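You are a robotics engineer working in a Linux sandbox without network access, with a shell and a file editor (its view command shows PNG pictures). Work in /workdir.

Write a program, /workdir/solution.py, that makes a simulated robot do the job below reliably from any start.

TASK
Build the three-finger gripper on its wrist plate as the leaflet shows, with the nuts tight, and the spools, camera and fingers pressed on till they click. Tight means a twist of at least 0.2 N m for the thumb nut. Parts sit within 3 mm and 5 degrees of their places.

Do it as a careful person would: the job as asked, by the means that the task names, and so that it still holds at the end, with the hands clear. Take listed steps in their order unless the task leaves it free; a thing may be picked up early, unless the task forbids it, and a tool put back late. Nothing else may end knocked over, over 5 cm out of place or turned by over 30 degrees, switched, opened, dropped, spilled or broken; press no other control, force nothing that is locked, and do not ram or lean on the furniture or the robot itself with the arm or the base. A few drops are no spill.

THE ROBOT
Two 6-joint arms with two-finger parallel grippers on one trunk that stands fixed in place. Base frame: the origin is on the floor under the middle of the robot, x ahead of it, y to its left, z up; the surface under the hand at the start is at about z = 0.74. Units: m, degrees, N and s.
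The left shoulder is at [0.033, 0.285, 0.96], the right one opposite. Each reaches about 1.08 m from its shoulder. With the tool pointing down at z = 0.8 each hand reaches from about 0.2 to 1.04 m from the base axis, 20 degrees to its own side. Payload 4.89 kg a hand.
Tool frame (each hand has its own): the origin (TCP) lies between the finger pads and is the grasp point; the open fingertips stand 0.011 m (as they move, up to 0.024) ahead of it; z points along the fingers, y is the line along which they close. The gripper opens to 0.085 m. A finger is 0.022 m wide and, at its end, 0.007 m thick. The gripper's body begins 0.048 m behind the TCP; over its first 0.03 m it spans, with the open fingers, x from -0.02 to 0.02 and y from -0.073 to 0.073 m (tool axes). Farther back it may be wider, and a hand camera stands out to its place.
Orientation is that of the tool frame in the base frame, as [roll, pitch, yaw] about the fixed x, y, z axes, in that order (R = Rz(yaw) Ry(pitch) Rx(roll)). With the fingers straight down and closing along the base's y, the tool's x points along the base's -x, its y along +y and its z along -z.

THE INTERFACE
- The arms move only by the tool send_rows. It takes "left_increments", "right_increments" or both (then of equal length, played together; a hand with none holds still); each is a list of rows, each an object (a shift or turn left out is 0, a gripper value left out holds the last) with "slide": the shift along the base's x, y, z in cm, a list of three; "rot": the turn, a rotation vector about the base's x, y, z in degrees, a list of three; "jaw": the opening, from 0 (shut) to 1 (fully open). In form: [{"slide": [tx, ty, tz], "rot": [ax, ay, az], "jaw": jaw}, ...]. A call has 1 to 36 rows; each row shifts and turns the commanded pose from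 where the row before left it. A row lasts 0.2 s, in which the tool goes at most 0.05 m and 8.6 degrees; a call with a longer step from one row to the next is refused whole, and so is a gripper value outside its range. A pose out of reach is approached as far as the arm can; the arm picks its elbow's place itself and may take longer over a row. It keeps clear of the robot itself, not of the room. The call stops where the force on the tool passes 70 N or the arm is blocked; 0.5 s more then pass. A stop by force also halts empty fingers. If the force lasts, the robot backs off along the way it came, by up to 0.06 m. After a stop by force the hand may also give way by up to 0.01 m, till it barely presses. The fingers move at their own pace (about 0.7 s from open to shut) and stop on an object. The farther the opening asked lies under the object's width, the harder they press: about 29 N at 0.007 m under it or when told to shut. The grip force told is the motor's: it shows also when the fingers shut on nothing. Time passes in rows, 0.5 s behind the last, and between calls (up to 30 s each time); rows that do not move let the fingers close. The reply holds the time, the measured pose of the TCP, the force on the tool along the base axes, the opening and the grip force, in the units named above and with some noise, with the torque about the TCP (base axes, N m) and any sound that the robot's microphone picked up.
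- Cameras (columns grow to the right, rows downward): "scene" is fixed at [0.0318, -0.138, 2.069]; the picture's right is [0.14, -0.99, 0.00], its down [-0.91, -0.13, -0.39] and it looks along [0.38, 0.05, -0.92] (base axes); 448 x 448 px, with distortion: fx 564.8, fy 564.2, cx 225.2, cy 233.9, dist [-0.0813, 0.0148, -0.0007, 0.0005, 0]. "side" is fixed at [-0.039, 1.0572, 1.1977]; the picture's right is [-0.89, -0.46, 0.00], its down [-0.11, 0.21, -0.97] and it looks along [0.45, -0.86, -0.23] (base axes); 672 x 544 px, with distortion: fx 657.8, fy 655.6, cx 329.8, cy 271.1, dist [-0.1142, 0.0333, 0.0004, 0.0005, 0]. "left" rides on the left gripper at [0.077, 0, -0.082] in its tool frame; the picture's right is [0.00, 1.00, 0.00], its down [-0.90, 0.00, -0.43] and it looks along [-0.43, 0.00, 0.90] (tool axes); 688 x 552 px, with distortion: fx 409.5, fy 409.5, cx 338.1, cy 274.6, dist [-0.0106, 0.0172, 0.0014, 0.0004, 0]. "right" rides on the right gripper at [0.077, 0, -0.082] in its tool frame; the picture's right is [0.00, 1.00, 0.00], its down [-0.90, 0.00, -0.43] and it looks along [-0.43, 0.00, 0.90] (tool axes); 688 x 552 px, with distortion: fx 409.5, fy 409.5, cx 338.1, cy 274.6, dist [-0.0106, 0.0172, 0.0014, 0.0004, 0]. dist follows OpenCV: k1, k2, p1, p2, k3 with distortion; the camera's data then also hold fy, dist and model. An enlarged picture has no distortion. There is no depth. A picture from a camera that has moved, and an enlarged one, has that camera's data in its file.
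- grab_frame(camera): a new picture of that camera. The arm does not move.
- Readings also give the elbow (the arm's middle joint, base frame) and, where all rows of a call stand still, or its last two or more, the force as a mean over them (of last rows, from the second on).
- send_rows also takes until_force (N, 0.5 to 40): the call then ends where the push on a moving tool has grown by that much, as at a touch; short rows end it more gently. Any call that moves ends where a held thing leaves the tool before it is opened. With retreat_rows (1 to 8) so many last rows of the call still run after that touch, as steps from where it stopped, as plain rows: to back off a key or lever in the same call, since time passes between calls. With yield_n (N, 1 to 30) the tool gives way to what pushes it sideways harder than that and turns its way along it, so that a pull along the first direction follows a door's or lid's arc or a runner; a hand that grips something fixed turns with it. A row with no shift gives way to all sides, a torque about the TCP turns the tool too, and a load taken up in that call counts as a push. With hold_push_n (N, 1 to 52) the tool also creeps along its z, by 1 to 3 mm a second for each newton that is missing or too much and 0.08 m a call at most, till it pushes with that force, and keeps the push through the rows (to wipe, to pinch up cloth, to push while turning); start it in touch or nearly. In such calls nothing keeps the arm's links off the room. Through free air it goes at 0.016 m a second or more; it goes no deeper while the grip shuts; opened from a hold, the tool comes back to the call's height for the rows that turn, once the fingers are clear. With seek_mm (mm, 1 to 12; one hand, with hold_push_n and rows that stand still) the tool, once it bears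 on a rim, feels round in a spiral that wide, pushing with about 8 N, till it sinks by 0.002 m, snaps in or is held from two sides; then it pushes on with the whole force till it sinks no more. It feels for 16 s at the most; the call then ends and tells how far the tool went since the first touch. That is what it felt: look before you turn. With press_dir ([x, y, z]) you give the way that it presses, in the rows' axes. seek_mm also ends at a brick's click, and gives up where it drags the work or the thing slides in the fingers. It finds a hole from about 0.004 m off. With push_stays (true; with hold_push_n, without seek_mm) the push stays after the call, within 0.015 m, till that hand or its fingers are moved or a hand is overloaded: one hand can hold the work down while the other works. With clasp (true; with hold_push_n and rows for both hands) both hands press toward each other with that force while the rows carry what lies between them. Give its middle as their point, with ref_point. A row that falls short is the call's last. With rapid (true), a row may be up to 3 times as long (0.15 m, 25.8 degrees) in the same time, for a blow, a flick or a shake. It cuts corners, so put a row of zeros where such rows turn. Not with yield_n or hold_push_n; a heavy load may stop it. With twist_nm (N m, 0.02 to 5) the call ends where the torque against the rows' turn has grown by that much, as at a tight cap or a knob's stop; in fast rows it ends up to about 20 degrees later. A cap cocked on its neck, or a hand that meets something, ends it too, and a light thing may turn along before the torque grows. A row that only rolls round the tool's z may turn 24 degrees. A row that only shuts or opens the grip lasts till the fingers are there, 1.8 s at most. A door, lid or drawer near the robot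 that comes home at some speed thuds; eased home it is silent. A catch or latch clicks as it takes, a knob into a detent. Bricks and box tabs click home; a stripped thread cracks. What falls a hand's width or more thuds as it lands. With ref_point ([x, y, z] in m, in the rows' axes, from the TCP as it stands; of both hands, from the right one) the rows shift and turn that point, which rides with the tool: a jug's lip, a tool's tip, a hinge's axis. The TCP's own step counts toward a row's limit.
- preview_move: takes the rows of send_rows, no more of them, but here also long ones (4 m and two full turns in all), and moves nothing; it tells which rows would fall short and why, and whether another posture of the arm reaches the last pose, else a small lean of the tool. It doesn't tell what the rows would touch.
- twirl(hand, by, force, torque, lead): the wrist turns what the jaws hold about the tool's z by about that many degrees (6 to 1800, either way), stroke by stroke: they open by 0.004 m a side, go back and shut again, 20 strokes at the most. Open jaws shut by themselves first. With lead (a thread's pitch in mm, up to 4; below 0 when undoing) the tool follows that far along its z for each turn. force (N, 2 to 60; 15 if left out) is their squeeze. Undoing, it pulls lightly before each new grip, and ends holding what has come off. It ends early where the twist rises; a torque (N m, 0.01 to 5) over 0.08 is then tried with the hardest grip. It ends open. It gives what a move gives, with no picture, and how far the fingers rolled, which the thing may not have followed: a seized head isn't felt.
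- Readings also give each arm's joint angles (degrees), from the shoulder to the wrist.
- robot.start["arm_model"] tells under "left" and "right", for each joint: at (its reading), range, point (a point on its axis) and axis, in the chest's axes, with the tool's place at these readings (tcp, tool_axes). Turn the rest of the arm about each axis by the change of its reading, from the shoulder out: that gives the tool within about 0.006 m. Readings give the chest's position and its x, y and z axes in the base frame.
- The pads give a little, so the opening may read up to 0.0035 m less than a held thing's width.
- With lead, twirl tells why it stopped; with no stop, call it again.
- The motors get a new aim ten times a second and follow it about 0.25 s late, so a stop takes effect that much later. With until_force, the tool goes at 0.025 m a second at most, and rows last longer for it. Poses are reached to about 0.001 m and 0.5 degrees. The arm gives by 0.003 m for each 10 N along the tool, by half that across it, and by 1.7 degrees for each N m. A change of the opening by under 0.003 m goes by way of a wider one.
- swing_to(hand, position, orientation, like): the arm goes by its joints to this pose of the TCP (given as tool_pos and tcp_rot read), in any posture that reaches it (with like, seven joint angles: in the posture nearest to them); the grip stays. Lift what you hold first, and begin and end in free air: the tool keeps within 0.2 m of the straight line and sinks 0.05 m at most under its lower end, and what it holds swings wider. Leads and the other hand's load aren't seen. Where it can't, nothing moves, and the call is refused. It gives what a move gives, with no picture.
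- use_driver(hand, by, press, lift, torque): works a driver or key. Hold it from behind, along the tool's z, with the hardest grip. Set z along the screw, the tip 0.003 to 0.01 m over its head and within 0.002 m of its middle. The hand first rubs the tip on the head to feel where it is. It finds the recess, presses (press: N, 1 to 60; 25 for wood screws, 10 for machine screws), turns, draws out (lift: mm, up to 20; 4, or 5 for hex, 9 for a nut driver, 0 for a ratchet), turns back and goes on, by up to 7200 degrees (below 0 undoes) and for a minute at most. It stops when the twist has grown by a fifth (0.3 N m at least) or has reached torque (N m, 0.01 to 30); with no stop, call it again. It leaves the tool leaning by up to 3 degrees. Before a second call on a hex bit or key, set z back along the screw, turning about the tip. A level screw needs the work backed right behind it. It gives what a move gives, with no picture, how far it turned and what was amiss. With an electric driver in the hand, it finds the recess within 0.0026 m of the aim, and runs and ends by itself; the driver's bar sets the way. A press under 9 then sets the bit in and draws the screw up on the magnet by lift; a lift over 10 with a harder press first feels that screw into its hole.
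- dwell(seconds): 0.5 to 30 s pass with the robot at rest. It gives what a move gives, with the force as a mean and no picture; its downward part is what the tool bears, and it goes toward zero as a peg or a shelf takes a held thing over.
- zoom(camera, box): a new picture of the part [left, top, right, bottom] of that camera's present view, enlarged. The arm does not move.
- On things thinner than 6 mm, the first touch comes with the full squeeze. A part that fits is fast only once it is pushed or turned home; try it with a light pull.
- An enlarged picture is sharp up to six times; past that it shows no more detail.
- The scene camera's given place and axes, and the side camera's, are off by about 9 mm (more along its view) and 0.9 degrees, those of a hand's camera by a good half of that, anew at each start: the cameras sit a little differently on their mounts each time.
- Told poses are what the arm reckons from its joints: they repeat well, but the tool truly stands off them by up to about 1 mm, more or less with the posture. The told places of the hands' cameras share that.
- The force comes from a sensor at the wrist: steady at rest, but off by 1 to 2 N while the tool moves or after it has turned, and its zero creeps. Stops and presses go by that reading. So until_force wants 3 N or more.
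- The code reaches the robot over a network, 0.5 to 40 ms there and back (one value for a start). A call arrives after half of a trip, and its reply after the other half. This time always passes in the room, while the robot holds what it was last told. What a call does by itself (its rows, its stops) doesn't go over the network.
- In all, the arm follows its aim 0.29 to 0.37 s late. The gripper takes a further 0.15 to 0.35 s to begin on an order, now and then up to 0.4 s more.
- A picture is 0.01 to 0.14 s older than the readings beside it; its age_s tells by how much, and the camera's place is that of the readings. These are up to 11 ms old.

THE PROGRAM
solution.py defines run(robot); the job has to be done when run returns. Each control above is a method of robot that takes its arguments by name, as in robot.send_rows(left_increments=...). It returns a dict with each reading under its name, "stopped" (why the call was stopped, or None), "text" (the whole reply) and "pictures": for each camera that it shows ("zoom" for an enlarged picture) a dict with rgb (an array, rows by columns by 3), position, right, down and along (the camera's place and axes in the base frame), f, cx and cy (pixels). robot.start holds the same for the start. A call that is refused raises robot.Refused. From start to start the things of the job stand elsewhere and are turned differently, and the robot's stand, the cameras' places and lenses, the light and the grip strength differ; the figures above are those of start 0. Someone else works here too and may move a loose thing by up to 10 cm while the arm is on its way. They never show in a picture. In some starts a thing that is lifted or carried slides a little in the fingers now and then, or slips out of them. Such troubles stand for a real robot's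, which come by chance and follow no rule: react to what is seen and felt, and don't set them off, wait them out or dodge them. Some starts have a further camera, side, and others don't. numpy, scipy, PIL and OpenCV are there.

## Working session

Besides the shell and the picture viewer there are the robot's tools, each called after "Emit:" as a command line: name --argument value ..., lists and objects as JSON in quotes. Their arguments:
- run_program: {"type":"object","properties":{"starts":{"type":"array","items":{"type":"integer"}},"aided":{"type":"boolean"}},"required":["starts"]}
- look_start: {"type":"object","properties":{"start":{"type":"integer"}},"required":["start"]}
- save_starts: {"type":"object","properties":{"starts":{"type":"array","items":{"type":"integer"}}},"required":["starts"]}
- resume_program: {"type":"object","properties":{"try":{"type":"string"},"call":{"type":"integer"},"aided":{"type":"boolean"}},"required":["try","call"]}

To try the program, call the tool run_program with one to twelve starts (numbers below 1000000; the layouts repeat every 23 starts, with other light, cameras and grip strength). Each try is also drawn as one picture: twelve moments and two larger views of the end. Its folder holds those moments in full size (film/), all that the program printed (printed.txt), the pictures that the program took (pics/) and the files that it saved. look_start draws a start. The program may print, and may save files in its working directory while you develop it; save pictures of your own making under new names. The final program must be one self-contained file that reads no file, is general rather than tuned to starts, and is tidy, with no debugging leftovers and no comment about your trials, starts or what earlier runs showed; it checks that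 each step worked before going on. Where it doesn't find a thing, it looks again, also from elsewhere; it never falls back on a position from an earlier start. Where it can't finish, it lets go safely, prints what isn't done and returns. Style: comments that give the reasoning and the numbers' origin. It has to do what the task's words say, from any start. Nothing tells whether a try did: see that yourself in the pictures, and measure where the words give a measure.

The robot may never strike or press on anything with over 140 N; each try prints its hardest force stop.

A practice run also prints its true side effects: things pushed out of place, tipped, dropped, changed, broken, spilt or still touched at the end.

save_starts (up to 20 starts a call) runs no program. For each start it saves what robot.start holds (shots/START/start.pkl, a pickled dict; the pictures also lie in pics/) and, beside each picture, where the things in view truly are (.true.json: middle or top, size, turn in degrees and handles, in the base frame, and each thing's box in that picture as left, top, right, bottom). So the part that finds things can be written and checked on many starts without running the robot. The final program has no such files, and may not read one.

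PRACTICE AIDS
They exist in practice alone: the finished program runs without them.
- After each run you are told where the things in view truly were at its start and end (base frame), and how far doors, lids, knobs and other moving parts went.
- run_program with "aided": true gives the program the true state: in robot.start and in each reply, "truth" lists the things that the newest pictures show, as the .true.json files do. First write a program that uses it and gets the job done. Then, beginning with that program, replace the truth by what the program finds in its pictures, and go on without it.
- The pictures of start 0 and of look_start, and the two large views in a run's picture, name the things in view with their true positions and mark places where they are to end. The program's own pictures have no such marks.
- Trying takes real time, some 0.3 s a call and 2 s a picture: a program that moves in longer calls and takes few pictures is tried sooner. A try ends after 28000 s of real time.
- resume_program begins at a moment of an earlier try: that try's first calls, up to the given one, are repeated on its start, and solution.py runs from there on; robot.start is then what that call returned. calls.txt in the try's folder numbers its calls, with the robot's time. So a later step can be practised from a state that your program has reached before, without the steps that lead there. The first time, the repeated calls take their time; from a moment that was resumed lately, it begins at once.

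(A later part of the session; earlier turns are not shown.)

```bash
cd /workdir && cat src/d_match.py src/e_find.py src/f_arm.py
```

```text
# ------------------------------------------------------------------------------------------------
# Pictures, and fitting shapes to their edges
# ------------------------------------------------------------------------------------------------

def sample(image, pixels):
    """The image between its pixels; pixels is (rows, columns, 2)."""
    pixels = np.asarray(pixels, np.float32)
    return cv2.remap(image, pixels[..., 0], pixels[..., 1], cv2.INTER_LINEAR,
                     borderMode=cv2.BORDER_REPLICATE)


class Picture:
    """An enlarged (so undistorted) picture. Its camera stands off the told pose by `mount`."""

    def __init__(self, data, mount=np.eye(4), error=0.0):
        self.rgb = np.asarray(data["rgb"], np.float32)
        self.size = np.array(self.rgb.shape[1::-1])
        self.focal = data["f"]
        self.centre = np.array([data["cx"], data["cy"]]) - 0.5
        self.told = shift(*1000 * np.array(data["position"]) + error)
        axes = np.array([data["right"], data["down"], data["along"]]).T
        self.told[:3, :3] = Rotation.from_matrix(axes).as_matrix()
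        self.pose = self.told @ mount
        self.smooth = cv2.GaussianBlur(self.rgb, (0, 0), 1.1)
        self.slopes = [cv2.Sobel(self.smooth, cv2.CV_32F, *way) / 8 for way in ((1, 0), (0, 1))]
        # Most of a picture is plain, so its median slope is the grain.
        self.grain = max(0.3, np.median(length(self.slopes[0][::4, ::4])))
        self.jaws = []

    def pixels(self, seen):
        """Where points, given in the camera's frame, show."""
        return seen[..., :2] / np.maximum(seen[..., 2:], 1) * self.focal + self.centre

    def project(self, points):
        return self.pixels(carry(inverse(self.pose), points))

    def locate(self, pixels, z):
        """The points at height z that show at these pixels."""
        flat = (np.asarray(pixels, float) - self.centre) / self.focal
        rays = np.insert(flat, 2, 1, axis=-1) @ self.pose[:3, :3].T
        return self.pose[:3, 3] + rays * (z - self.pose[2, 3]) / np.minimum(rays[..., 2:], -0.01)

    def contains(self, pixels, border=4):
        return ((pixels > border) & (pixels < self.size - 1 - border)).all(-1)

    def shows(self, points, cover, grown=0.8):
        """Which points are in the frame and behind neither the jaws nor the covering things."""
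        return (self.contains(self.project(points))
                & in_sight(self.pose[:3, 3], points, self.jaws + list(cover), grown))

    def contrast(self, pixels, normals):
        """The colour's slope across an edge, at (edge points, trial places, 2)."""
        return length(sum(sample(slope, pixels) * normals[:, k, None, None]
                          for k, slope in enumerate(self.slopes)))

    def trust(self, contrast):
        """From 0 for grain to 1 for a clear edge; the strongest edges count no more than that."""
        return contrast ** 2 / (contrast ** 2 + (3.5 * self.grain) ** 2)


class Outline:
    """The edges of one shape in one picture, and where the picture has edges near them."""

    def __init__(self, picture, shape, pose, cover=()):
        self.picture = picture
        shown = shape.edges_from(carry(inverse(pose), picture.pose[:3, 3]))
        free = picture.shows(carry(pose, shape.points[shown]), cover)
        self.share = free.mean()
        self.points, self.tangents = shape.points[shown[free]], shape.tangents[shown[free]]
        seen = carry(inverse(picture.pose) @ pose, self.points)
        self.at = picture.pixels(seen)
        along = picture.project(carry(pose, self.points + 0.1 * self.tangents)) - self.at
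        self.normals = along[:, ::-1] * [1, -1] / (length(along)[:, None] + 1e-9)
        self.scale = picture.focal / max(carry(inverse(picture.pose) @ pose, shape.middle)[2], 1)
        self.found, self.weights = self.at, np.zeros(len(self.at))

    def slide(self, reach):
        """Shifts the whole outline to where it lies on the most edges."""
        steps = np.arange(-reach * self.scale, reach * self.scale, max(1.5, reach * self.scale / 25))
        trials = np.array(list(itertools.product(steps, steps)))
        some = slice(None, None, 1 + len(self.at) // 150)
        contrast = self.picture.contrast(self.at[some, None] + trials, self.normals[some])
        score = np.log1p(contrast / (3.5 * self.picture.grain)).mean(0)
        score *= 1 - 0.1 * (length(trials) / (reach * self.scale)) ** 2
        self.found, self.weights = self.at + trials[score.argmax()], np.ones(len(self.at))

    def snap(self, reach):
        """Finds, across the outline at each point, the best edge within reach."""
        span = max(2.5, reach * self.scale)
        steps = np.arange(-np.ceil(span) - 1, np.ceil(span) + 2)
        trials = self.at[:, None] + steps[:, None] * self.normals[:, None]
        contrast = self.picture.contrast(trials, self.normals)
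        before, here, after = contrast[:, :-2], contrast[:, 1:-1], contrast[:, 2:]
        peaks = here * ((here >= before) & (here > after))
        best = (np.sqrt(peaks) * np.exp(-0.5 * (steps[1:-1] / span) ** 2)).argmax(1)
        pick = np.arange(len(best)), best
        bend = np.minimum(before[pick] - 2 * here[pick] + after[pick], -1e-6)
        offset = steps[1:-1][best] + np.clip((before[pick] - after[pick]) / (2 * bend), -1, 1)
        self.found = self.at + offset[:, None] * self.normals
        self.weights = self.picture.trust(peaks[pick])

    def misses(self, pose):
        """How far, in mm, the shape at this pose is from the edges found."""
        now = self.picture.project(carry(pose, self.points))
        return ((now - self.found) * self.normals).sum(1) / self.scale

    def support(self):
        """The share of the outline that lies on an edge of the picture."""
        if len(self.at) < 8:
            return 0.0
        self.snap(0.6)
        off = length(self.found - self.at) / max(1.2, 0.45 * self.scale)
        return float(np.mean(self.weights / (1 + off ** 4)))


def adjust(sights, spread, search, reaches=(1.5, 0.8, 0.5), numbers=0.0):
    """Finds the numbers that put shapes on their pictures' edges.

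    sights(numbers) lists (picture, shape, pose, cover); `spread` is how far from 0 each number
    is expected to be, and `search` how far off the shapes may show at first.
    """
    spread = np.asarray(spread, float)
    free = np.flatnonzero(spread)
    numbers = numbers + np.zeros(len(spread))
    for stage, reach in enumerate((search,) + tuple(reaches)):
        if not reach:
            continue
        outlines = [Outline(*sight) for sight in sights(numbers)]
        for outline in outlines:
            if len(outline.at):
                outline.snap(reach) if stage else outline.slide(reach)

        def misses(trial):
            return np.concatenate([outline.misses(sight[2])
                                   for outline, sight in zip(outlines, sights(trial))])

        # Neighbouring points err alike, so an outline counts as at most 60 readings. They are
        # good to 0.15 mm in the end, and worse while wrong edges are within reach.
        error = 0.6 * (reach - 0.25) if stage else 0.1 * reach
        trust = np.concatenate([o.weights * 60 / max(60, len(o.at)) for o in outlines]) / error ** 2
        miss = misses(numbers)
        slopes = np.array([(misses(numbers + 0.01 * spread * (np.arange(len(spread)) == k)) - miss)
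                           / 0.01 for k in free]).T
        step = np.zeros(len(free))
        for _ in range(5):
            weighted = slopes.T * trust / (1 + ((miss + slopes @ step) / (0.4 * reach)) ** 2)
            step = np.linalg.solve(weighted @ slopes + np.eye(len(free)),
                                   -weighted @ miss - numbers[free] / spread[free])
        numbers[free] += step * spread[free]
    return numbers


def fit(pictures, shape, pose, spread, search, cover=(), about=None, **options):
    """The pose near the given one that suits the pictures best, and its support in them."""
    about = shape.middle if about is None else about
    step = adjust(lambda s: [(p, shape, nudged(pose, s, about), cover) for p in pictures],
                  spread, search, **options)
    pose = nudged(pose, step, about)
    return pose, np.mean([Outline(p, shape, pose, cover).support() for p in pictures])


# ------------------------------------------------------------------------------------------------
# Finding things by their colours
# ------------------------------------------------------------------------------------------------

PAINTS = ("dark", "gold", "red", "blue", "teal")     # tones that look alike from all sides


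def ramp(values, none, full):
    return np.clip((values - none) / (full - none), 0, 1).astype(np.float32)


def table_colour(picture):
    """The commonest warm colour: the bare wood. Colours are judged against it, which takes out
    the light and the camera's cast."""
    rgb = picture.smooth[::3, ::3].reshape(-1, 3) + 4
    red, blue = np.log(rgb[:, 0] / rgb[:, 1]), np.log(rgb[:, 2] / rgb[:, 1])
    warm = (rgb[:, 1] > 50) & (red - blue > 0.2) & (red - blue < 0.8) & (abs(red - 0.1) < 0.2)
    if warm.mean() < 0.03:
        return None
    counts, edges = np.histogram(blue[warm], 45, (-0.7, 0.2))
    mode = edges[ndimage.gaussian_filter1d(counts * 1.0, 1).argmax()] + 0.01
    return np.median(rgb[warm & (abs(blue - mode) < 0.05)], axis=0)


def tone_maps(picture, wood):
    """For each tone, how well each pixel has it, from 0 to 1."""
    relative = (picture.smooth + 4) / wood
    red, blue = (np.log(relative[..., k] / relative[..., 1]) for k in (0, 2))
    light = relative.mean(2)
    bare = ramp(abs(red), 0.12, 0.07) * ramp(blue, 0.13, 0.08) * ramp(blue, -0.22, -0.14)
    # The lamps light the table unevenly, so brightness is set against the wood nearby.
    lit = (bare * (light > 0.6))[::8, ::8] + 1e-4
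    nearby = ndimage.gaussian_filter(lit * (light[::8, ::8] - 1) * (lit > 0.01), 8)
    light = light / cv2.resize(1 + nearby / ndimage.gaussian_filter(lit, 8), tuple(picture.size))
    plain = ramp(abs(red + 0.08), 0.3, 0.2)
    return {"any": 1 - bare * ramp(light, 0.42, 0.52),
            "dark": ramp(light - 0.4 * blue.clip(0, 0.3), 0.52, 0.4) * plain * ramp(blue, -0.4, -0.25),
            "pale": ramp(light, 0.5, 0.62) * ramp(blue, 0.07, 0.15) * ramp(blue, 0.7, 0.55) * plain,
            "gold": ramp(blue, -0.2, -0.4) * ramp(red, -0.04, 0.03) * ramp(red, 0.6, 0.45),
            "red": ramp(red, 0.35, 0.55) * ramp(blue, -0.2, -0.05),
            "blue": ramp(blue - 0.3 * (light - 0.6).clip(0), 0.29, 0.37),
            "teal": ramp(red, -0.35, -0.55) * ramp(blue, 0.6, 0.45) * ramp(blue, 0, 0.1)}


def fill(canvas, pixels, value):
    hull = cv2.convexHull(np.round(np.clip(pixels, -5000, 5000) * 16).astype(np.int32))
    cv2.fillConvexPoly(canvas, hull, value, shift=4)


def paint(picture, shape, pose):
    """How the shape would look: the corner of its patch in the picture, and masks for its tones,
    for its holes and for a halo round it."""
    scale = picture.focal / length(carry(pose, shape.middle) - picture.pose[:3, 3])
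    gap, halo = 1 + round(scale), 4 + round(3 * scale)
    extent = picture.project(carry(pose, shape.corners)).clip(-300, picture.size + 300)
    corner = np.floor(extent.min(0)).astype(int) - halo
    canvas = np.zeros((np.ceil(extent.max(0)).astype(int) + halo + 1 - corner)[::-1], np.uint8)
    tones = ("", None, "hole", "pale") + PAINTS
    placed = [(carry(pose, points), tone) for points, tone in shape.solids]
    upright = abs(pose[2, 2]) > 0.7
    top = max(points[:, 2].max() for points, _ in placed)
    for points, tone in sorted(placed, key=lambda solid: solid[0][:, 2].max() if upright
                               else -length(solid[0].mean(0) - picture.pose[:3, 3])):
        colour = tone if tone in tones else "pale" if tone == "steel" and not upright else None
        fill(canvas, picture.project(points) - corner, tones.index(colour))
        upper = points[points[:, 2] > (top if tone == "steel" else points[:, 2].max()) - 2]
        if tone in ("steel", "rim") and len(upper):
            fill(canvas, picture.project(upper) - corner, tones.index("pale"))
            if tone == "rim":
                fill(canvas, picture.project(0.7 * upper + 0.3 * upper.mean(0)) - corner, 1)
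    for points, facing in shape.marks:
        if facing * pose[2, 2] > 0.7 and shape.solids[0][1] == "steel":
            fill(canvas, picture.project(carry(pose, points)) - corner, tones.index("hole"))
    away = cv2.distanceTransform((canvas == 0).astype(np.uint8), cv2.DIST_L2, 3)
    masks = {tone: canvas == k for k, tone in enumerate(tones) if tone}
    masks["halo"] = (away > gap) & (away <= halo)
    # A sliver is lost in the lens's blur.
    return corner, {tone: mask.astype(np.float32) for tone, mask in masks.items()
                    if ndimage.binary_erosion(mask).any()}


class Tones:
    """A picture's tones, less what things already known account for. Where a tone is `sought`,
    known things of other tones hide only what lies lower than they do."""

    def __init__(self, picture, wood, known=(), sought=None):
        self.picture, self.sought = picture, sought
        self.maps = tone_maps(picture, wood)
        self.floor = np.full(picture.rgb.shape[:2], TABLE, np.float32)  # what is above this shows
        self.cover = []
        for body in picture.jaws + list(known):
            self.explain(*body)

    def explain(self, shape, pose):
        self.cover.append((shape, pose))
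        for points, tone in shape.solids:
            seen = carry(inverse(self.picture.pose) @ pose, points)
            if seen[:, 2].min() > 5:
                distinct = self.sought not in (None, tone) and tone in PAINTS
                covered = np.zeros_like(self.floor)
                fill(covered, self.picture.pixels(seen),
                     carry(pose, points)[:, 2].max() if distinct else 1e4)
                self.floor = np.maximum(self.floor, cv2.dilate(covered, np.ones((5, 5))))

    def spots(self, tone, height, least=60):
        """The patches of a tone, taken to lie that high over what is under them: each one's
        middle, radius and area, the largest first."""
        _, labels, boxes, middles = cv2.connectedComponentsWithStats(
            ((self.maps[tone] > 0.5) & (self.floor < 1e4)).astype(np.uint8))
        spots = []
        for label in np.flatnonzero(boxes[:, 4] > 20)[1:]:
            z = np.median(self.floor[labels == label]) + height
            point = self.picture.locate(middles[label], z)
            scale = self.picture.focal / carry(inverse(self.picture.pose), point)[2]
            spots.append((point, boxes[label, 2:4].max() / 2 / scale, boxes[label, 4] / scale ** 2))
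        return sorted((spot for spot in spots if spot[2] > least), key=lambda spot: -spot[2])

    def compare(self, shape, pose, tone, reach=0.0):
        """How well the shape's colours suit the picture, from 0 to 1, at the best place within
        reach, and its pose there. `tone` is its main one, which holes and halo must lack."""
        corner, masks = paint(self.picture, shape, pose)
        if tone not in masks:
            return 0.0, pose
        middle = carry(pose, shape.middle)
        span = round(reach * self.picture.focal / length(middle - self.picture.pose[:3, 3]))
        size = np.array(masks[tone].shape[::-1]) + 2 * span

        def window(image):
            offset = np.float32([[1, 0, span - corner[0]], [0, 1, span - corner[1]]])
            return cv2.warpAffine(image, offset, tuple(size), flags=cv2.INTER_NEAREST)

        floor = window(self.floor)
        opening = ((floor > 0) & (floor < max(middle[2], TABLE + 1))).astype(np.float32)
        total, weights = 0.0, 0.0
        for name, mask in masks.items():
            if name == "blue" != tone:      # from above, the blue sides are too dim to tell
                name = "any"
            has = window(self.maps[name]) if name in self.maps else 1 - window(self.maps[tone])
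            agrees, shown = (cv2.matchTemplate(image * opening, mask / mask.sum(), cv2.TM_CCORR)
                             for image in (has, 1))
            # What is hidden tells nothing, but the main tone has to be seen.
            doubt = 0.5 * (1 - shown) if name == tone else 0.02
            share = (agrees + (0.2 if name == tone else 0.6) * doubt) / (shown + doubt)
            weight = 2 if name == tone else 0.5 if name == "hole" else 1
            total, weights = total + weight * np.log(share.clip(0.02, 1)), weights + weight
        row, column = np.unravel_index(total.argmax(), total.shape)
        pixel = self.picture.project(middle) + [column - span, row - span]
        moved = self.picture.locate(pixel, middle[2]) - middle
        return float(np.exp(total.max() / weights)), shift(*moved) @ pose

    def best(self, shape, tone, spot, reach, step):
        """The scores and poses of the shape standing near a spot, at all headings, best first."""
        trials = [shift(*spot[:2], TABLE) @ turn(z=angle) @ shift(*-shape.middle[:2])
                  for angle in np.arange(0, 360, step)]
        return ranked(self.compare(shape, pose, tone, reach) for pose in trials)

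# ------------------------------------------------------------------------------------------------
# The arms
# ------------------------------------------------------------------------------------------------

class Setback(Exception):
    """A step did not work; it may be tried again."""


class Dropped(Setback):
    """The part is no longer between the fingers."""


def first_that_works(action, choices):
    for choice in choices[:-1]:
        with contextlib.suppress(Setback):
            return action(choice)
    return action(choices[-1])


def pointing_down(point, yaw):
    return shift(*point) @ turn(z=yaw) @ DOWN


def raised(pose, z):
    return shift(z=z - pose[2, 3]) @ pose


def line(start, goal, step=45.0):
    """Poses for rows along a straight line; a row may go 50 mm and turn 8.6 degrees."""
    move = np.r_[goal[:3, 3] - start[:3, 3], turn_between(start, goal)]
    count = int(max(length(move[:3]) / step, length(move[3:]) / 8.5)) + 1
    return [nudged(start, move * (k + 1) / count) for k in range(count)]


class Arm:
    """One arm with its gripper and camera."""

    def __init__(self, robot, name):
        self.robot, self.name, self.reply = robot, name, robot.start
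        self.side = 1 if name == "left" else -1
        self.base = 1000 * np.add(robot.start["chest position"],
                                  robot.start["arm_model"][name]["point"][0])
        self.lens = robot.start["pictures"][name]
        self.mount = np.eye(4)          # how the camera truly sits
        self.error = np.zeros(3)        # by this its told places are shifted to suit the bench
        self.bias = np.zeros(6)         # by this the tool's readings are brought to suit them
        self.asked, self.heard, self.wood = self.opening, "", None
        # Out of the other arm's way and of the scene camera's view of the work.
        self.rest = pointing_down(self.base + [360, 180 * self.side, 160], 0)

    @property
    def pose(self):
        pose = shift(*1000 * np.array(self.reply[self.name + "_tool_pos"]))
        angles = self.reply[self.name + "_tcp_rot"]
        pose[:3, :3] = Rotation.from_euler("xyz", angles, degrees=True).as_matrix()
        return nudged(pose, self.bias)

    @property
    def opening(self):
        return 1000 * self.reply[self.name + "_grip_width"]

    def bearing(self, point):
        """Where the arm heads when its wrist is at this point: the wrist is 127 mm to one side."""
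        x, y = np.asarray(point)[:2] - self.base[:2]
        return np.degrees(np.arctan2(y, x) + self.side * np.arcsin(127 / max(np.hypot(x, y), 127)))

    def posture(self, pose):
        """How far the pose is inside the arm's range (in mm or degrees, whichever is nearer its
        end), and points along the wrist and forearm. The lengths are those of the arm model."""
        wrist = carry(pose, (0, 0, -242))
        out, across = turn(z=self.bearing(wrist))[:3, :2].T
        axis = np.cross(pose[:3, 2], across)
        bend = np.degrees(np.arcsin(min(length(axis), 1)))
        axis = axis / max(length(axis), 1e-6)
        fore = wrist - 100 * axis + 127 * self.side * across
        ahead, above = (fore - self.base) @ out, fore[2] - self.base[2]
        span = np.hypot(ahead, above)
        roll = np.degrees(np.arccos(np.clip(-pose[:3, 0] @ axis, -1, 1)))
        slack = min(808 - span, span - 135, ahead - 60, bend - 25, 170 - roll)
        rise = np.arctan2(above, ahead) + np.arccos(
            np.clip((span ** 2 + 425 ** 2 - 392 ** 2) / (2 * 425 * span), -1, 1))
        elbow = self.base + 425 * (np.cos(rise) * out + np.sin(rise) * UP)
        return slack, np.vstack([wrist, wrist - 100 * axis, np.linspace(fore, elbow, 5)])

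    def room(self, pose, opening, things, enough):
        """The least room between the arm at this pose and the things. Its joints are 60 mm in
        radius, and get a margin."""
        bones = self.posture(pose)[1]
        return min(hand_room(pose, opening, things, enough),
                   *(shape.distance(carry(inverse(at), bones)).min() - 72 for shape, at in things))

    def sweep(self, start, goal):
        """Poses for rows that go round the arm's base and keep the wrist within its turn."""
        def numbers(pose):
            x, y, z = pose[:3, 3] - self.base
            tilt = Rotation.align_vectors([pose[:3, 2]], [-UP])[0].as_rotvec(degrees=True)
            bearing = self.bearing(carry(pose, (0, 0, -242)))
            yaw = bearing + wrap(heading(turn(*-tilt) @ pose) - bearing)
            return np.array([np.degrees(np.arctan2(y, x)), np.hypot(x, y), z, yaw, *tilt])

        def pose_of(angle, radius, z, yaw, *tilt):
            point = self.base + carry(turn(z=angle), (radius, 0, z))
            return shift(*point) @ turn(*tilt) @ turn(z=yaw) @ DOWN

        first, last = numbers(start), numbers(goal)
        change = abs(last - first)
        way = length([np.radians(change[0]) * max(first[1], last[1]), change[1], change[2]])
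        count = int(max(way / 45, (change[3] + length(change[4:])) / 8.3)) + 1
        return [pose_of(*row) for row in np.linspace(first, last, count + 1)[1:]]

    def call(self, control, **arguments):
        """Runs a control of the robot. Returns why it ended early, if it did so as was asked."""
        try:
            reply = getattr(self.robot, control)(**arguments)
        except self.robot.Refused as refusal:
            raise Setback(f"a move was refused ({refusal})") from None
        self.reply, why = {**self.reply, **reply}, reply.get("stopped") or ""
        self.heard += str(reply.get("heard") or "")
        if "left the tool" in why:
            raise Dropped("it slipped out of the fingers")
        if "passed its limit" in why or "blocked" in why:
            raise Setback(why)
        return why

    def follow(self, path, opening=None, **options):
        """Plays the poses as rows. Returns whether the touch asked for ended them."""
        while path:
            path = line(self.pose, path[0], 49.5) + path[1:]
            poses, path = [self.pose] + path[:36], path[36:]
            rows = [{"slide": ((b[:3, 3] - a[:3, 3]) / 10).tolist(),
                     "rot": turn_between(a, b).round(6).tolist()} for a, b in zip(poses, poses[1:])]
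            if opening is not None and opening != self.asked:
                rows[0]["jaw"], self.asked = min(opening / FULL_OPENING, 1.0), opening
            if self.call("send_rows", **{self.name + "_increments": rows}, **options):
                return True
        return False

    def move(self, goal, step=45.0, **options):
        return self.follow(line(self.pose, goal, step), **options)

    def lower(self, stages, force=6.0):
        """Goes straight down till it meets that force. Each stage is a way and its step per row:
        the arm stops 0.3 s late, which adds about 5 N for each mm of step."""
        depths = np.cumsum([way / np.ceil(way / step) for way, step in stages if way > 0
                            for _ in np.arange(np.ceil(way / step))])
        return self.follow([shift(z=-depth) @ self.pose for depth in depths], until_force=force)

    def open_to(self, opening):
        self.follow([self.pose], opening)

    def picture(self, point, width):
        """A picture about that wide round the point, enlarged as far as it stays sharp."""
        seen = carry(inverse(self.pose @ HAND_CAMERA @ self.mount), point)
        scale = self.lens["f"] / max(seen[2], 1)
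        size = np.array(self.lens["rgb"].shape[1::-1])
        half = size / 2 * np.clip(width * scale / size[0], 1 / 6, 1)
        middle = np.clip(seen[:2] * scale + [self.lens["cx"], self.lens["cy"]], half, size - half)
        self.call("zoom", camera=self.name, box=np.r_[middle - half, middle + half].tolist())
        picture = Picture(self.reply["pictures"]["zoom"], self.mount, self.error)
        # The tool's readings stand up to 1 mm off its camera's; bring them into line.
        tool = picture.told @ inverse(HAND_CAMERA)
        self.bias = self.bias + np.r_[(tool - self.pose)[:3, 3], turn_between(self.pose, tool)]
        picture.jaws = jaw_bodies(tool, self.opening + PAD_GIVE)
        return picture
```

```bash
cd /workdir && cat src/g_bench.py dbg.py
```

```text
# ------------------------------------------------------------------------------------------------
# What stands on the bench
# ------------------------------------------------------------------------------------------------

def slab(xs, ys, zs):
    return Shape([(block(xs, ys, zs), None)], spacing=1000), np.eye(4)


TABLE_TOP = slab((-1500, 1500), (-1500, 1500), (0, TABLE))
ROBOT_STAND = slab((-300, 205), (-700, 700), (0, 805))
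# Loose parts may be moved at any time, so the hands travel above the tallest of them everywhere.
LOOSE_LAYER = slab((0, 1500), (-1500, 1500), (0, TABLE + SERVO.height - 3))


class Part:
    def __init__(self, kind, pose):
        self.kind, self.pose = kind, pose

    @property
    def body(self):
        return self.kind.shape, self.pose

    @property
    def middle(self):
        return carry(self.pose, self.kind.shape.middle)

    @property
    def standing(self):
        """Whether it is upright on the table or in the rack."""
        return lean(self.pose) < 1 and self.pose[2, 3] < TABLE + RACK_FLOOR + 1

    def is_at(self, pose, distance=2.0, angle=3.5):
        off = inverse(pose) @ self.pose
        turned = lean(off) if self.kind.round else length(turn_between(pose, self.pose))
        middle = self.kind.shape.middle
        return length(carry(off, middle) - middle) < distance and turned < angle


def guesses(tones, tone, spot, radius, area):
    """The kinds and poses of standing parts that might explain a patch of colour."""
    for kind in KINDS.values():
        if kind.tone == tone and kind.area[0] < area < kind.area[1]:
            poses = tones.best(kind.shape, tone, spot, 0.6 * radius + 12, 360 if kind.round else 12)
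            yield from ((kind, pose) for score, pose in poses[:2] if score > 0.5)


def judge(tones, kind, pose):
    """Fits a guess to the picture's edges. Returns a score, over 1 for a true part, and the part."""
    picture, shape = tones.picture, kind.shape
    pose, support = fit([picture], shape, pose, [4, 4, 0, 0, 0, 0 if kind.round else 10], 0,
                        tones.cover, reaches=(4, 2.5, 1.5, 0.8, 0.5))
    if (Outline(picture, shape, pose, tones.cover).share < 0.5
            or not picture.contains(picture.project(carry(pose, shape.corners))).all()
            or gap([(shape, pose)], tones.cover, 0) < -4):
        return 0.0, None
    # Bare metal mirrors the wood, so its sides show hardly any edge.
    enough = 0.36 if kind.tone == "pale" else 0.52
    return support * tones.compare(shape, pose, kind.tone)[0] / enough, Part(kind, pose)


def crossing(pictures, points):
    """The point nearest to the sight lines from each picture's camera to its point."""
    rays = [point - picture.pose[:3, 3] for picture, point in zip(pictures, points)]
    across = [1.001 * np.eye(3) - np.outer(ray, ray) / (ray @ ray) for ray in rays]
    return np.linalg.solve(sum(across), sum(plane @ point for plane, point in zip(across, points)))


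def identify(views, kind, point, known):
    """Finds a part near the point, however it lies, in the Tones of pictures from several sides.
    Returns a score, over 1 for a true part, and the part."""
    shape, pictures = kind.shape, [tones.picture for tones in views]

    def colours(pose):
        return np.mean([tones.compare(shape, pose, kind.side_tone)[0] for tones in views])

    def placed(pose, reach):
        """The pose shifted to where its colours suit all views."""
        points = [carry(tones.compare(shape, pose, kind.side_tone, reach)[1], shape.middle)
                  for tones in views]
        pose = shift(*crossing(pictures, points) - carry(pose, shape.middle)) @ pose
        return colours(pose), pose

    def attitudes(step, middle):
        leans = range(0, 91 if kind.reversible else 181, step)
        for tilt, yaw, spin in itertools.product(leans, range(0, 360, step), range(0, 360, step)):
            if not (kind.round and spin or tilt % 180 == 0 and yaw):
                yield (shift(*middle) @ turn(z=yaw) @ turn(y=tilt) @ turn(z=spin)
                       @ shift(*-shape.middle))

    def fitted(pose, spread):
        pose, support = fit(pictures, shape, pose, spread, 0, known,
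                            reaches=(6, 4, 2.5, 1.5, 0.8, 0.5))
        return support * colours(pose) / 0.45, pose

    likeness, rough = ranked(placed(pose, 35) for pose in attitudes(90, point))[0]
    if likeness < 0.35:
        return 0.0, Part(kind, rough)
    trials = ranked(placed(pose, 8) for pose in attitudes(30, carry(rough, shape.middle)))
    found = [(0.0, rough)]
    for _, pose in [trial for trial in trials[:10] if trial[0] > 0.45]:
        score, pose = fitted(pose, [4, 4, 4, 12, 12, 12])
        # Lying level on the table is likelier than any other attitude, and is known more exactly.
        axis = abs(pose[2, :3]).argmax()
        tilt = Rotation.align_vectors([UP], [pose[:3, axis] * np.sign(pose[2, axis])])[0]
        level = grounded(shape, nudged(pose, np.r_[0, 0, 0, tilt.as_rotvec(degrees=True)],
                                       shape.middle))
        level_score, level = fitted(level, [2, 2, 0, 0, 0, 5])
        found += [(0.93 * score, pose), (level_score, level)]
    score, pose = ranked(trial for trial in found
                         if trial[0] == 0 or -3 < gap([(shape, trial[1])], known + [TABLE_TOP]) < 3)[0]
    if kind.round:          # its y is laid level, as the jaws will close along that
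        axis = pose[:3, 2] * (np.sign(pose[2, 2] + 1e-6) if kind.reversible else 1)
        pose = (shift(*carry(pose, shape.middle)) @ turn(z=np.degrees(np.arctan2(axis[1], axis[0])))
                @ turn(y=np.degrees(np.arccos(axis[2].clip(-1, 1)))) @ shift(*-shape.middle))
    return score, Part(kind, pose)


class Bench:
    """The poses of the wrist plate, the rack and the leaflet, the loose parts, the fitted ones by
    the numbers of their steps, and whatever else stands about."""

    def __init__(self):
        self.plate = self.rack = self.leaflet = None
        self.loose, self.fitted, self.clutter = [], {}, []

    def assembly(self, without=None):
        return [(CLAMPED_WRIST, self.plate)] + [part.body for part in self.fitted.values()
                                                if part is not without]

    def obstacles(self, without=None):
        return (self.assembly(without) + [(RACK, self.rack), (LEAFLET, self.leaflet), ROBOT_STAND]
                + self.clutter + [part.body for part in self.loose if part is not without])

    def seat(self, step):
        _, host, seat = STEPS[step]
        return (self.plate if host is None else self.fitted[host].pose) @ seat

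    def add(self, part):
        self.loose = [part] + [other for other in self.loose
                               if length(other.middle - part.middle) > 10]

    def supply(self, kind):
        return [part for part in self.loose if part.kind is kind]

    def lacks(self, kind):
        """Whether a part of this kind is unaccounted for."""
        return len(self.supply(kind)) < sum(name == kind.name and step not in self.fitted
                                            for step, (name, _, _) in enumerate(STEPS))

    def overview(self, picture):
        """Finds the plate, the rack and the leaflet in the scene camera's picture."""
        tones = Tones(picture, table_colour(picture))
        centre = picture.locate(picture.size / 2, TABLE)
        plate_score, plate = tones.best(CLAMPED_WRIST, "dark", centre, 400, 10)[0]
        tones.explain(CLAMPED_WRIST, plate)
        rack_score, rack = tones.best(FULL_RACK, "red", centre, 400, 10)[0]
        if plate_score < 0.7 or rack_score < 0.5:
            raise Setback("the wrist plate and the rack are not in view")
        # The leaflet stands beyond the plate and faces the robot.
        beyond = shift(plate[0, 3] + 220, plate[1, 3], TABLE)
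        leaflet = ranked(tones.compare(LEAFLET, beyond @ turn(z=angle - 90), "pale", 200)
                         for angle in range(-25, 26, 5))[0][1]
        self.plate, self.rack = plate, rack
        self.leaflet = fit([picture], LEAFLET, leaflet, [20, 20, 0, 0, 0, 5], 0,
                           reaches=(20, 12, 8, 5, 3))[0]

    def move_plate(self, plate):
        """The scene camera errs alike for all three fixtures, so they are corrected together."""
        error = shift(*(plate - self.plate)[:2, 3])
        self.plate, self.rack, self.leaflet = plate, error @ self.rack, error @ self.leaflet

    def refine(self, pictures):
        """Fits the rack and the leaflet to pictures from the hands."""
        self.rack = fit(pictures, RACK, self.rack, [6, 6, 0, 0, 0, 3], 0, reaches=(8, 6, 3, 1.5))[0]
        self.leaflet = fit(pictures, LEAFLET, self.leaflet, [12, 12, 0, 0, 0, 3], 0,
                           reaches=(20, 15, 10, 6, 3))[0]

    def map_clutter(self, survey):
        """Notes the large things beside the kit, as blocks as high as a dish with a ball in it."""
        xs, ys = np.arange(-240, 331, 10), np.arange(-640, 641, 10)
        cells = self.plate[:3, 3] + block(xs, ys, [0])
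        taken = np.zeros(len(cells), bool)
        for picture, wood in survey:
            tones, pixels = Tones(picture, wood, self.obstacles()), picture.project(cells)
            strange = sample(tones.maps["any"] * (tones.floor == TABLE), pixels[None])[0]
            taken |= (strange > 0.7) & picture.contains(pixels)
        labels, count = ndimage.label(ndimage.binary_opening(taken.reshape(len(xs), len(ys))))
        for label in range(1, count + 1):
            patch = cells[labels.ravel() == label]
            if len(patch) > 20 and length(patch.mean(0) - self.plate[:3, 3]) > 380:
                self.clutter.append((Shape([(layers(patch[:, :2], TABLE, TABLE + 75), None)],
                                           spacing=10), np.eye(4)))

    def notice(self, picture, wood):
        """Brings the standing parts up to date with a picture. Returns those that it shows."""
        seen, kept = [], [part for part in self.loose if not part.standing]
        tones = Tones(picture, wood,
                      self.assembly() + [(LEAFLET, self.leaflet)] + [part.body for part in kept])

        def accept(trials):
            score, part = (ranked(judge(tones, *trial) for trial in trials) + [(0, None)])[0]
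            if score > 1:
                seen.append(part)
                tones.explain(*part.body)
            return score > 1

        standing = [part for part in self.loose if part.standing]
        for part in sorted(standing, key=lambda part: -part.kind.shape.height):
            shown = picture.shows(carry(part.pose, part.kind.shape.corners), tones.cover, 0).mean()
            colour, pose = tones.compare(*part.body, part.kind.tone, 5) if shown else (0, None)
            if colour > 0.5 and accept([(part.kind, pose)]):
                continue
            if colour > 0.5 and shown < 1:
                tones.explain(*part.body)
            if colour > 0.5 or shown < 0.7:
                kept.append(part)
        for slot in RACK_SLOTS:
            foot = self.rack @ shift(*slot, RACK_FLOOR)
            if (picture.contains(picture.project(foot[:3, 3]))
                    and all(length((part.pose - foot)[:3, 3]) > 20 for part in seen + kept)):
                accept((kind, tones.compare(kind.shape, foot @ turn(z=facing), "red", 8)[1])
                       for kind in (KINDS["thumb"], KINDS["finger"]) for facing in (0, 180))
        tones.explain(RACK, self.rack)
        for tone in ("dark", "gold", "teal", "pale"):
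            tried = []
            while spots := [spot for spot in tones.spots(tone, 20) if spot[2] not in tried]:
                tried.append(spots[0][2])
                accept(guesses(tones, tone, *spots[0]))
        self.loose = seen + [part for part in kept
                             if all(length(part.middle - other.middle) > 16 for other in seen)]
        return seen


# ---- development hooks ----
import pickle, os, time, traceback
np.set_printoptions(precision=2, suppress=True, linewidth=200)
_S = dict(calls=0, t=0.0, pics=0, zooms=0)
_log = open('log.txt', 'w')
def note(*words):
    print('[%d %.0f]' % (_S['calls'], _S['t']), *[('%.2f' % w if isinstance(w, (float, np.floating)) else w) for w in words], file=_log, flush=True)
_names = {id(v): k for k, v in list(globals().items()) if isinstance(v, Shape)}
_meta = open('meta.pkl', 'wb')
def _b(b): return (_names.get(id(b[0])), b[1]) + tuple([_b(c) for c in x] for x in b[2:])
def show(picture, bodies, **more):
    if 'known' in more: more['known'] = [_b(b) for b in more['known'] if id(b[0]) in _names]
    pickle.dump(dict(call=_S['calls'], zoom=picture.zoom, pose=picture.pose, jaws=[j for _, j in picture.jaws], bodies=[_b(b) for b in bodies], **more), _meta); _meta.flush()
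    im = (255 * (picture.rgb / 255) ** .7).astype(np.uint8)[:, :, ::-1].copy()
    for b in bodies:
        for x, y in Outline(picture, *b).at.round().astype(int): im[y, x] = (0, 255, 0)
    cv2.putText(im, str(_S['calls']), (5, 25), 0, .9, (0, 255, 255), 2)
    _S['pics'] += 1
    cv2.imwrite('ov_%03d_%03d.jpg' % (_S['calls'], _S['pics']), im, [cv2.IMWRITE_JPEG_QUALITY, 92])
class _Spy:
    def __init__(s, robot): s._r = robot; s.start = robot.start; s.Refused = robot.Refused
    def __getattr__(s, name):
        f = getattr(s._r, name)
        def call(**k):
            r = f(**k); _S['calls'] += 1; _S['zooms'] += name == 'zoom'; _S['t'] = r.get('time_s', _S['t']); _S['truth'] = r.get('truth')
            if name not in ('zoom', 'grab_frame'):
                extra = [x for x in r['text'].split('\n') if x and not x.startswith(('time_s', 'left_', 'right_', 'chest', 'left joints', 'right joints', 'stops so far')) and 'as much as was asked; the commanded pose now lies' not in x]
                if extra: note('     >', name, extra)
            return r
        return call
class _P(pickle.Pickler):
    def persistent_id(s, o):
        if isinstance(o, Shape) and id(o) in _names: return ('g', _names[id(o)])
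        if isinstance(o, Kind): return ('k', o.name)
        if isinstance(o, _Spy): return ('r', '')
        if isinstance(o, type) and globals().get(o.__name__) is o: return ('g', o.__name__)
class _U(pickle.Unpickler):
    def persistent_load(s, p): return globals()[p[1]] if p[0] == 'g' else KINDS[p[1]] if p[0] == 'k' else _S['robot']
_picture = Arm.picture
def _numbered(self, *a):
    p = _picture(self, *a); p.zoom = _S['zooms']; return p
Arm.picture = _numbered
_step = Job.step
def _saving_step(self, *a, **k):
    with open('state_%03d.pkl' % _S['calls'], 'wb') as f: _P(f).dump(self)
    return _step(self, *a, **k)
Job.step = _saving_step
_run = run
def run(robot):
    _S['robot'] = spy = _Spy(robot)
    try:
        if robot.start['time_s'] > 1:
            path = open('/workdir/resume.txt').read().strip(); _S['calls'] = int(path[-7:-4])
            job = _U(open('/workdir/runs/' + path, 'rb')).load()
            for arm in (job.left, job.right): arm.reply = robot.start
            globals().get('experiment', lambda j: (j.build(), j.withdraw()))(job)
        else: _run(spy)
    except Exception:
        note(traceback.format_exc()); print(traceback.format_exc()[-200:])
```

```bash
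cd /workdir && sed -n 1,330p src/h_job.py
```

```text
# ------------------------------------------------------------------------------------------------
# The job
# ------------------------------------------------------------------------------------------------

def note(*words):
    pass


def show(picture, bodies, **more):
    pass


TIGHT = 0.2                 # N m, as the task asks
PITCH = 1.25                # of the M8 studs
THREAD = 8.0                # a nut that is put on meets the thread this far above its seat
STEEPEST = 62               # tilted farther than this, the wrist comes too near the table
# Wide pictures of these places, counted from the wrist plate, cover the table within reach.
SURVEY = [(130, 300), (-130, 300), (130, 0), (130, -330), (-130, -330), (-130, 0)]


def way_out(tool):
    """The most nearly upward direction in which the pads slide past what is between them."""
    way = UP - tool[2, 1] * tool[:3, 1]
    return way / length(way)


def widest(tool, width, things):
    """How wide the jaws may open round a part without touching its neighbours."""
    return width + max((11, 8, 5), key=lambda extra: hand_room(tool, width + extra, things, 1.8))


class Job:
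    """One arm works at a time, while the other waits at its rest."""

    def __init__(self, robot):
        self.robot, self.bench = robot, Bench()
        self.right, self.left = Arm(robot, "right"), Arm(robot, "left")
        self.arm = self.left
        self.held = None            # the part between the fingers, in the tool's frame
        self.fast = False           # whether the part of the present step has been made fast
        self.last_seen = None       # where to begin looking for a part that has gone missing
        self.tried = []             # the tool's poses at the present step's grips so far

    # Moving ---------------------------------------------------------------------------------------

    def use(self, arm):
        if arm is not self.arm:
            self.travel(self.arm.rest)
        self.arm = arm

    def reaches(self, arm, pose):
        """Whether the arm gets there and stays clear of the one that waits."""
        other = self.left if arm is self.right else self.right
        hand = carry(pose, [(0, 0, 0), (0, 0, -242)])[:, :2]
        return (arm.posture(pose)[0] > 4 and length(hand - other.base[:2]).min() > 400
                and length(hand - other.rest[:2, 3]).min() > 280)

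    def clear_height(self, pose, opening):
        """The least height, from the pose upward, at which arm and load have room to travel."""
        things, held = self.bench.obstacles() + [LOOSE_LAYER], self.held
        while pose[2, 3] < TABLE + 410 and (
                self.arm.room(pose, opening, things, 13) < 12
                or held and gap([(held.kind.shape, pose @ held.pose)], things, 13) < 12):
            pose = shift(z=8) @ pose
        return pose[2, 3]

    def travel(self, goal, opening=None):
        """Goes up, across and down to the goal, no higher than it takes to clear everything."""
        arm = self.arm
        way = [arm.pose] + arm.sweep(arm.pose, goal)
        heights = ndimage.maximum_filter1d(
            [self.clear_height(pose, max(arm.opening, opening or 0)) for pose in way], 3)
        heights = np.minimum(np.maximum.accumulate(heights),
                             np.maximum.accumulate(heights[::-1])[::-1])
        way = [raised(pose, z) for pose, z in zip(way, heights)]
        # The arm lags by a third of a second; a still row keeps it from cutting the corners.
        stops = [arm.pose, way[0]] + way + [way[-1], goal]
        arm.follow([row for a, b in zip(stops, stops[1:]) for row in line(a, b, 49)], opening)
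        if not near(arm.pose, goal, 3, 2):
            arm.move(goal)
            if not near(arm.pose, goal, 3, 2):
                raise Setback("the arm fell short")

    def over(self, point, height, yaw):
        """Goes above a point with open jaws, or as near to that as the arm reaches."""
        arm, point = self.arm, np.array([point[0], point[1], TABLE + height])
        inward = (arm.base + [480, -150 * arm.side, 0] - point) * [1, 1, 0]
        for share in np.linspace(0, 1, 40):
            goal = pointing_down(point + share * inward, yaw)
            if self.reaches(arm, goal):
                goal = raised(goal, self.clear_height(goal, FULL_OPENING))
                if self.reaches(arm, goal):
                    break
        self.travel(goal, FULL_OPENING)

    # Looking --------------------------------------------------------------------------------------

    def calibrate(self, swing):
        """Finds how the hand's camera sits on its mount from three views of the wrist plate and one
        of the robot's own finger pads. Returns the plate's pose as this arm reckons it."""
        arm, bench, views = self.arm, self.bench, []
        for yaw, height in ((0, 250), (-60, 190), (60, 190)):
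            centre = carry(bench.plate, (0, 10, 45))
            self.over(centre, height, arm.bearing(centre) + yaw + swing)
            views.append(arm.picture(centre, 220 if views else 300))
            if not yaw:
                arm.wood = table_colour(views[0])
                tones = Tones(views[0], arm.wood)
                bench.move_plate(tones.compare(CLAMPED_WRIST, bench.plate, "dark", 70)[1])
        arm.open_to(35)
        pads = arm.picture(carry(arm.pose, (5, 0, 5)), 90)
        jaws, pads.jaws = pads.jaws, []

        def sights(numbers):
            """The numbers: six for the mount, six for the plate, three for each view's own error."""
            mount, plate = nudged(np.eye(4), numbers), nudged(bench.plate, numbers[6:])
            things = [(view, WRIST, shift(*error) @ plate)
                      for view, error in zip(views, numbers[12:].reshape(3, 3))]
            return [(picture, shape, picture.pose @ inverse(picture.told @ mount) @ pose, ())
                    for picture, shape, pose in things + [(pads, PAD, jaw) for _, jaw in jaws]]

        def support(numbers, count):
            return min(Outline(*sight).support() for sight in sights(numbers)[:count])

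        spread = [4, 4, 8, 0.5, 0.5, 0.5, 10, 10, 1, 0.05, 0.05, 5] + [0.25] * 9
        # The mount errs most along the view, so the fit is begun from three depths.
        rough = max((adjust(lambda numbers: sights(numbers)[:3], spread, 25, (6, 4, 2, 1, 0.5),
                            depth * np.eye(21)[2]) for depth in (-14, 0, 14)),
                    key=lambda numbers: support(numbers, 3))
        numbers = adjust(sights, spread, 3, numbers=rough)
        note("calibrated", arm.name, numbers[:12], support(numbers, 5))
        if support(numbers, 5) < 0.62:
            raise Setback("the wrist plate does not show clearly")
        arm.mount = nudged(np.eye(4), numbers)
        return nudged(bench.plate, numbers[6:])

    def prepare(self):
        """Finds the fixtures, calibrates both hands' cameras and surveys the table."""
        bench, survey, place = self.bench, [], None
        for arm in (self.left, self.right):
            arm.follow(arm.sweep(arm.pose, arm.rest))
        rows, columns = self.robot.start["pictures"]["scene"]["rgb"].shape[:2]

        def overview(border):
            box = [border, border, columns - border, rows - border]
            bench.overview(Picture(self.robot.zoom(camera="scene", box=box)["pictures"]["zoom"]))

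        first_that_works(overview, (0, 30, 60))
        for arm, spots in ((self.left, SURVEY[:2]), (self.right, SURVEY[2:])):
            self.use(arm)
            plate = first_that_works(self.calibrate, (0, 25, -25))
            # Both arms are made to agree on where the plate is.
            place = np.r_[plate[:2, 3], TABLE] if place is None else place
            arm.error = place - plate[:3, 3]
            note("error", arm.error)
            bench.move_plate(shift(*arm.error) @ plate)
            for spot in spots:
                self.over(place + [*spot, 0], 300, 0)
                survey.append((arm.picture(place + [*spot, 0], 520), arm.wood))
        bench.refine([picture for picture, _ in survey])
        for picture, wood in survey:
            seen = bench.notice(picture, wood)
            show(picture, [part.body for part in seen])
        bench.map_clutter(survey)
        self.last_seen = place
        note("found", len(bench.loose), "clutter", [(c.middle - place)[:2].round() for c, _ in bench.clutter])

    def views(self, point, height, width):
        """Slanting pictures of a place from three sides, by the arm on whose side it is."""
        self.use(self.left if point[1] > 120 else self.right)
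        for swing in (0, -100, 100):
            yaw = self.arm.bearing(point) + swing
            self.over(point - carry(turn(z=yaw), (80, 0, 0)), point[2] - TABLE + height, yaw)
            yield self.arm.picture(point, width)

    def examine(self, kind, point):
        """Looks closely at a place, and notes the part of that kind if one lies there."""
        known = self.bench.obstacles()
        views = [Tones(picture, self.arm.wood, known, kind.side_tone)
                 for picture in self.views(point, 140, 2.5 * kind.shape.radius + 110)]
        score, part = identify(views, kind, point, known)
        note("  examined", kind.name, point, score, part and part.pose[:3, 3], part and lean(part.pose))
        for tones in views:
            show(tones.picture, [(*part.body, known)] if part else [], examine=(kind.name, point, self.arm.wood), known=known)
        if score > 1:
            self.bench.add(part)

    def search(self, kind):
        """Looks for a missing part: where it was last, on the assembly, then all over the table."""
        bench, suspects = self.bench, []
        places = sorted((bench.plate[:3, 3] + [*spot, 0] for spot in SURVEY + [(0, 0)]),
                        key=lambda place: length(place - self.last_seen))
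        for place in [np.r_[self.last_seen[:2], TABLE]] + places:
            for picture in self.views(place, 260, 480):
                known = bench.supply(kind)
                for part in bench.notice(picture, self.arm.wood):
                    # One picture doesn't tell for sure which way up a part has landed.
                    if part.kind is kind and not any(part.is_at(old.pose, 8, 10) for old in known):
                        bench.loose.remove(part)
                tones = Tones(picture, self.arm.wood, bench.obstacles(), kind.side_tone)
                show(picture, [], search=(kind.name, place, self.arm.wood), known=bench.obstacles())
                for spot, radius, _ in tones.spots(kind.side_tone, 12, 40):
                    if (radius < 1.5 * kind.shape.radius and bench.lacks(kind)
                            and all(length(spot - other) > 25 for other in suspects)):
                        suspects.append(spot)
                        self.examine(kind, spot)
                if not bench.lacks(kind):
                    return

    def gauge(self, picture):
        """Measures how the held part sits between the fingers. Returns whether it shows there."""
        held, tool = self.held, self.arm.pose
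        pads = carry(inverse(held.pose), (0, 0, 15))
        spin = 0 if held.kind.round else 1

        def sights(numbers):
            return [(picture, held.kind.shape, tool @ nudged(held.pose, numbers, pads), ())]

        def support(numbers):
            return Outline(*sights(numbers)[0]).support()

        firm = adjust(sights, [0.7, 0.5, 0.4, 0.3, 0.4, spin], 3)
        slid = max((adjust(sights, [4, 0.5, 4, 0.3, 10, spin], 9, (4, 2.5, 1.5, 0.8, 0.5),
                           swing * np.eye(6)[4]) for swing in (0, -18, 18)),
                   key=lambda numbers: support(numbers) - abs(numbers[4]) / 300)
        # One picture tells depth poorly, so a slide is believed only where it shows plainly.
        plain = support(slid) > support(firm) and length(slid[:3]) + abs(slid[4]) / 3 > 2.2
        note("  in hand", firm, slid, np.array([support(firm), support(slid)]), "SLID" * int(plain))
        numbers = slid if plain else firm
        if support(numbers) < 0.45:
            return False
        held.pose = nudged(held.pose, numbers, pads)
        return True

    def sight(self, kind, seat):
        """The part of that kind that sits on the seat or short of it, if one shows there. Unless
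        the view from where the hand is shows it seated, it is looked at from three sides."""
        shape, cover = kind.shape, self.bench.assembly()
        middle, width = carry(seat, shape.middle), 2.2 * shape.radius + 70

        def found(pictures, sideways, tilt):
            spread = [sideways, sideways, 4, tilt, tilt, 0 if kind.round else 1]
            pose, support = max((fit(pictures, shape, shift(z=height) @ seat, spread, 0, cover,
                                     reaches=(2.5, 1.5, 0.8, 0.5)) for height in (0, 4, 8, 12)),
                                key=lambda trial: trial[1])
            note("  seen", (pose - seat)[:3, 3], turn_between(seat, pose), support)
            show(pictures[0], [(shape, pose, cover)])
            return Part(kind, pose) if support > 0.6 else None

        part = found([self.arm.picture(middle, width)], 0.3, 0.5)
        if part and part.is_at(seat):
            return part
        return found(list(self.views(middle, 110, width)), 1, 3)

    # Choosing grips -------------------------------------------------------------------------------

    def ease(self, arm, tool, width, things):
        """How good a pose is for gripping or letting go: room counts most, a straight wrist a
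        little, and it is better not to repeat what has been tried."""
        if not (self.reaches(arm, tool) and self.reaches(arm, shift(z=80) @ tool)):
            return -np.inf
        room = arm.room(tool, width + 5, things, 5)
        if room < 1 or arm.room(tool, width, [TABLE_TOP], 1) < 1:
            return -np.inf
        twist = wrap(heading(tool) - arm.bearing(tool[:3, 3]))
        repeats = sum(near(tool, old, 12, 25) for old in self.tried)
        return (room + hand_room(tool, width + 11, things, 5)) / 2 - (twist / 100) ** 2 - repeats

    def plan_fit(self, arm, part, seat):
        """The best way for this arm to take a part straight to its seat: its merit, the grip, its
        width, and by how much a round part is best turned on the way."""
        kind, things = part.kind, self.bench.obstacles(part)
        takes, leaves = (np.array([self.ease(arm, pose @ grip, width, things)
                                   for grip, width in kind.grips]) for pose in (part.pose, seat))
        # The camera should see the part just before it is gripped.
        points = carry(part.pose, kind.shape.corners[::5])
        takes -= [6 * np.mean(~in_sight((part.pose @ grip @ HAND_CAMERA)[:3, 3] + 45 * UP, points,
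                                        things)) for grip, _ in kind.grips]
        merits = np.minimum.outer(takes, leaves) + 0.3 * np.add.outer(takes, leaves)
        if not kind.round:
            merits[~np.eye(len(takes), dtype=bool)] = -np.inf
        (grip, width), (other, _) = (kind.grips[k] for k in divmod(merits.argmax(), len(takes)))
        return merits.max(), grip, width, other @ inverse(grip)

    def plan_shift(self, arm, part):
        """The best way for this arm to take a part so as to stand it up elsewhere, or else to lay
        it on its side: its merit, the grip, its width and None. The hand tilts one way to take
        the part and the other way to leave it, which turns the part by a right angle."""
        kind, things = part.kind, self.bench.obstacles(part)
        options = [(-np.inf, None, None, None)]
        for (frame, width, waist), pitch in itertools.product(kind.pinches, range(-180, 180, 10)):
            grip = frame @ turn(y=pitch) @ shift(z=tip_ahead(width) - 9) @ DOWN
            rests = [rest for rest in kind.rests(grip) if lean(rest @ grip @ DOWN) < STEEPEST]
            if not (rests and lean(part.pose @ grip @ DOWN) < STEEPEST
                    and self.reaches(arm, part.pose @ grip)):
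                continue
            # The pads are drawn back till they clear what is under them, at both ends of the way.
            for pose, under in 2 * [(part.pose, things + [TABLE_TOP]), (rests[0], [TABLE_TOP])]:
                lack = 2.5 - hand_room(pose @ grip, width + 5, under, 2.5)
                grip = shift(*lack * pose[2, :3]) @ grip
            x, _, z = carry(inverse(grip) @ frame, np.outer(np.arange(waist) - waist / 2, UP)).T
            contact = np.sum((abs(x) < 10) & (z < tip_ahead(width) - 1.5))
            if contact >= 5 and hand_room(grip, width + 6, [(kind.shape, np.eye(4))], 2) > 1.5:
                tool = part.pose @ grip
                tilts = np.array([lean(tool @ DOWN), lean(rests[0] @ grip @ DOWN)])
                options.append((self.ease(arm, tool, width, things) + min(contact, 14) / 2
                                - 12 * abs(tool[2, 1]) - np.sum((tilts / 35) ** 2)
                                - lean(rests[0]) / 5, grip, width, None))
        return ranked(options)[0]

    def plan_rest(self):
        """The best pose in which to put the held part down: on a free spot that the right arm,
        which always reaches the wrist plate, can take it from."""
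        arm, kind, grip = self.arm, self.held.kind, inverse(self.held.pose)
        things = self.bench.obstacles()
        rest = max(kind.rests(grip), key=lambda rest: (
            hand_room(rest @ grip, arm.opening, [TABLE_TOP], 0)
            - max(0, lean(rest @ grip @ DOWN) - STEEPEST - 5)))
        rest = shift(*-carry(rest, kind.shape.middle)[:2]) @ rest
        # The table's edge is 280 mm from the plate, and a part might roll.
        spots = self.bench.plate[:3, 3] + block(range(-140, 141, 35), range(-385, 386, 35), [5])
        free = np.min([shape.distance(carry(inverse(pose), spots)) for shape, pose in things], 0)
        merits = np.minimum(free - kind.shape.radius, 70) / 10 - length(spots - arm.pose[:3, 3]) / 150
        spots = [(merit, spot) for merit, spot in ranked(zip(merits, spots))
                 if all(self.reaches(hand, pointing_down(spot + [0, 50, 0], 0))
                        for hand in (arm, self.right))]
        options = [(-np.inf, None)]
        for (merit, spot), yaw in itertools.product(spots[:12], range(0, 360, 30)):
```

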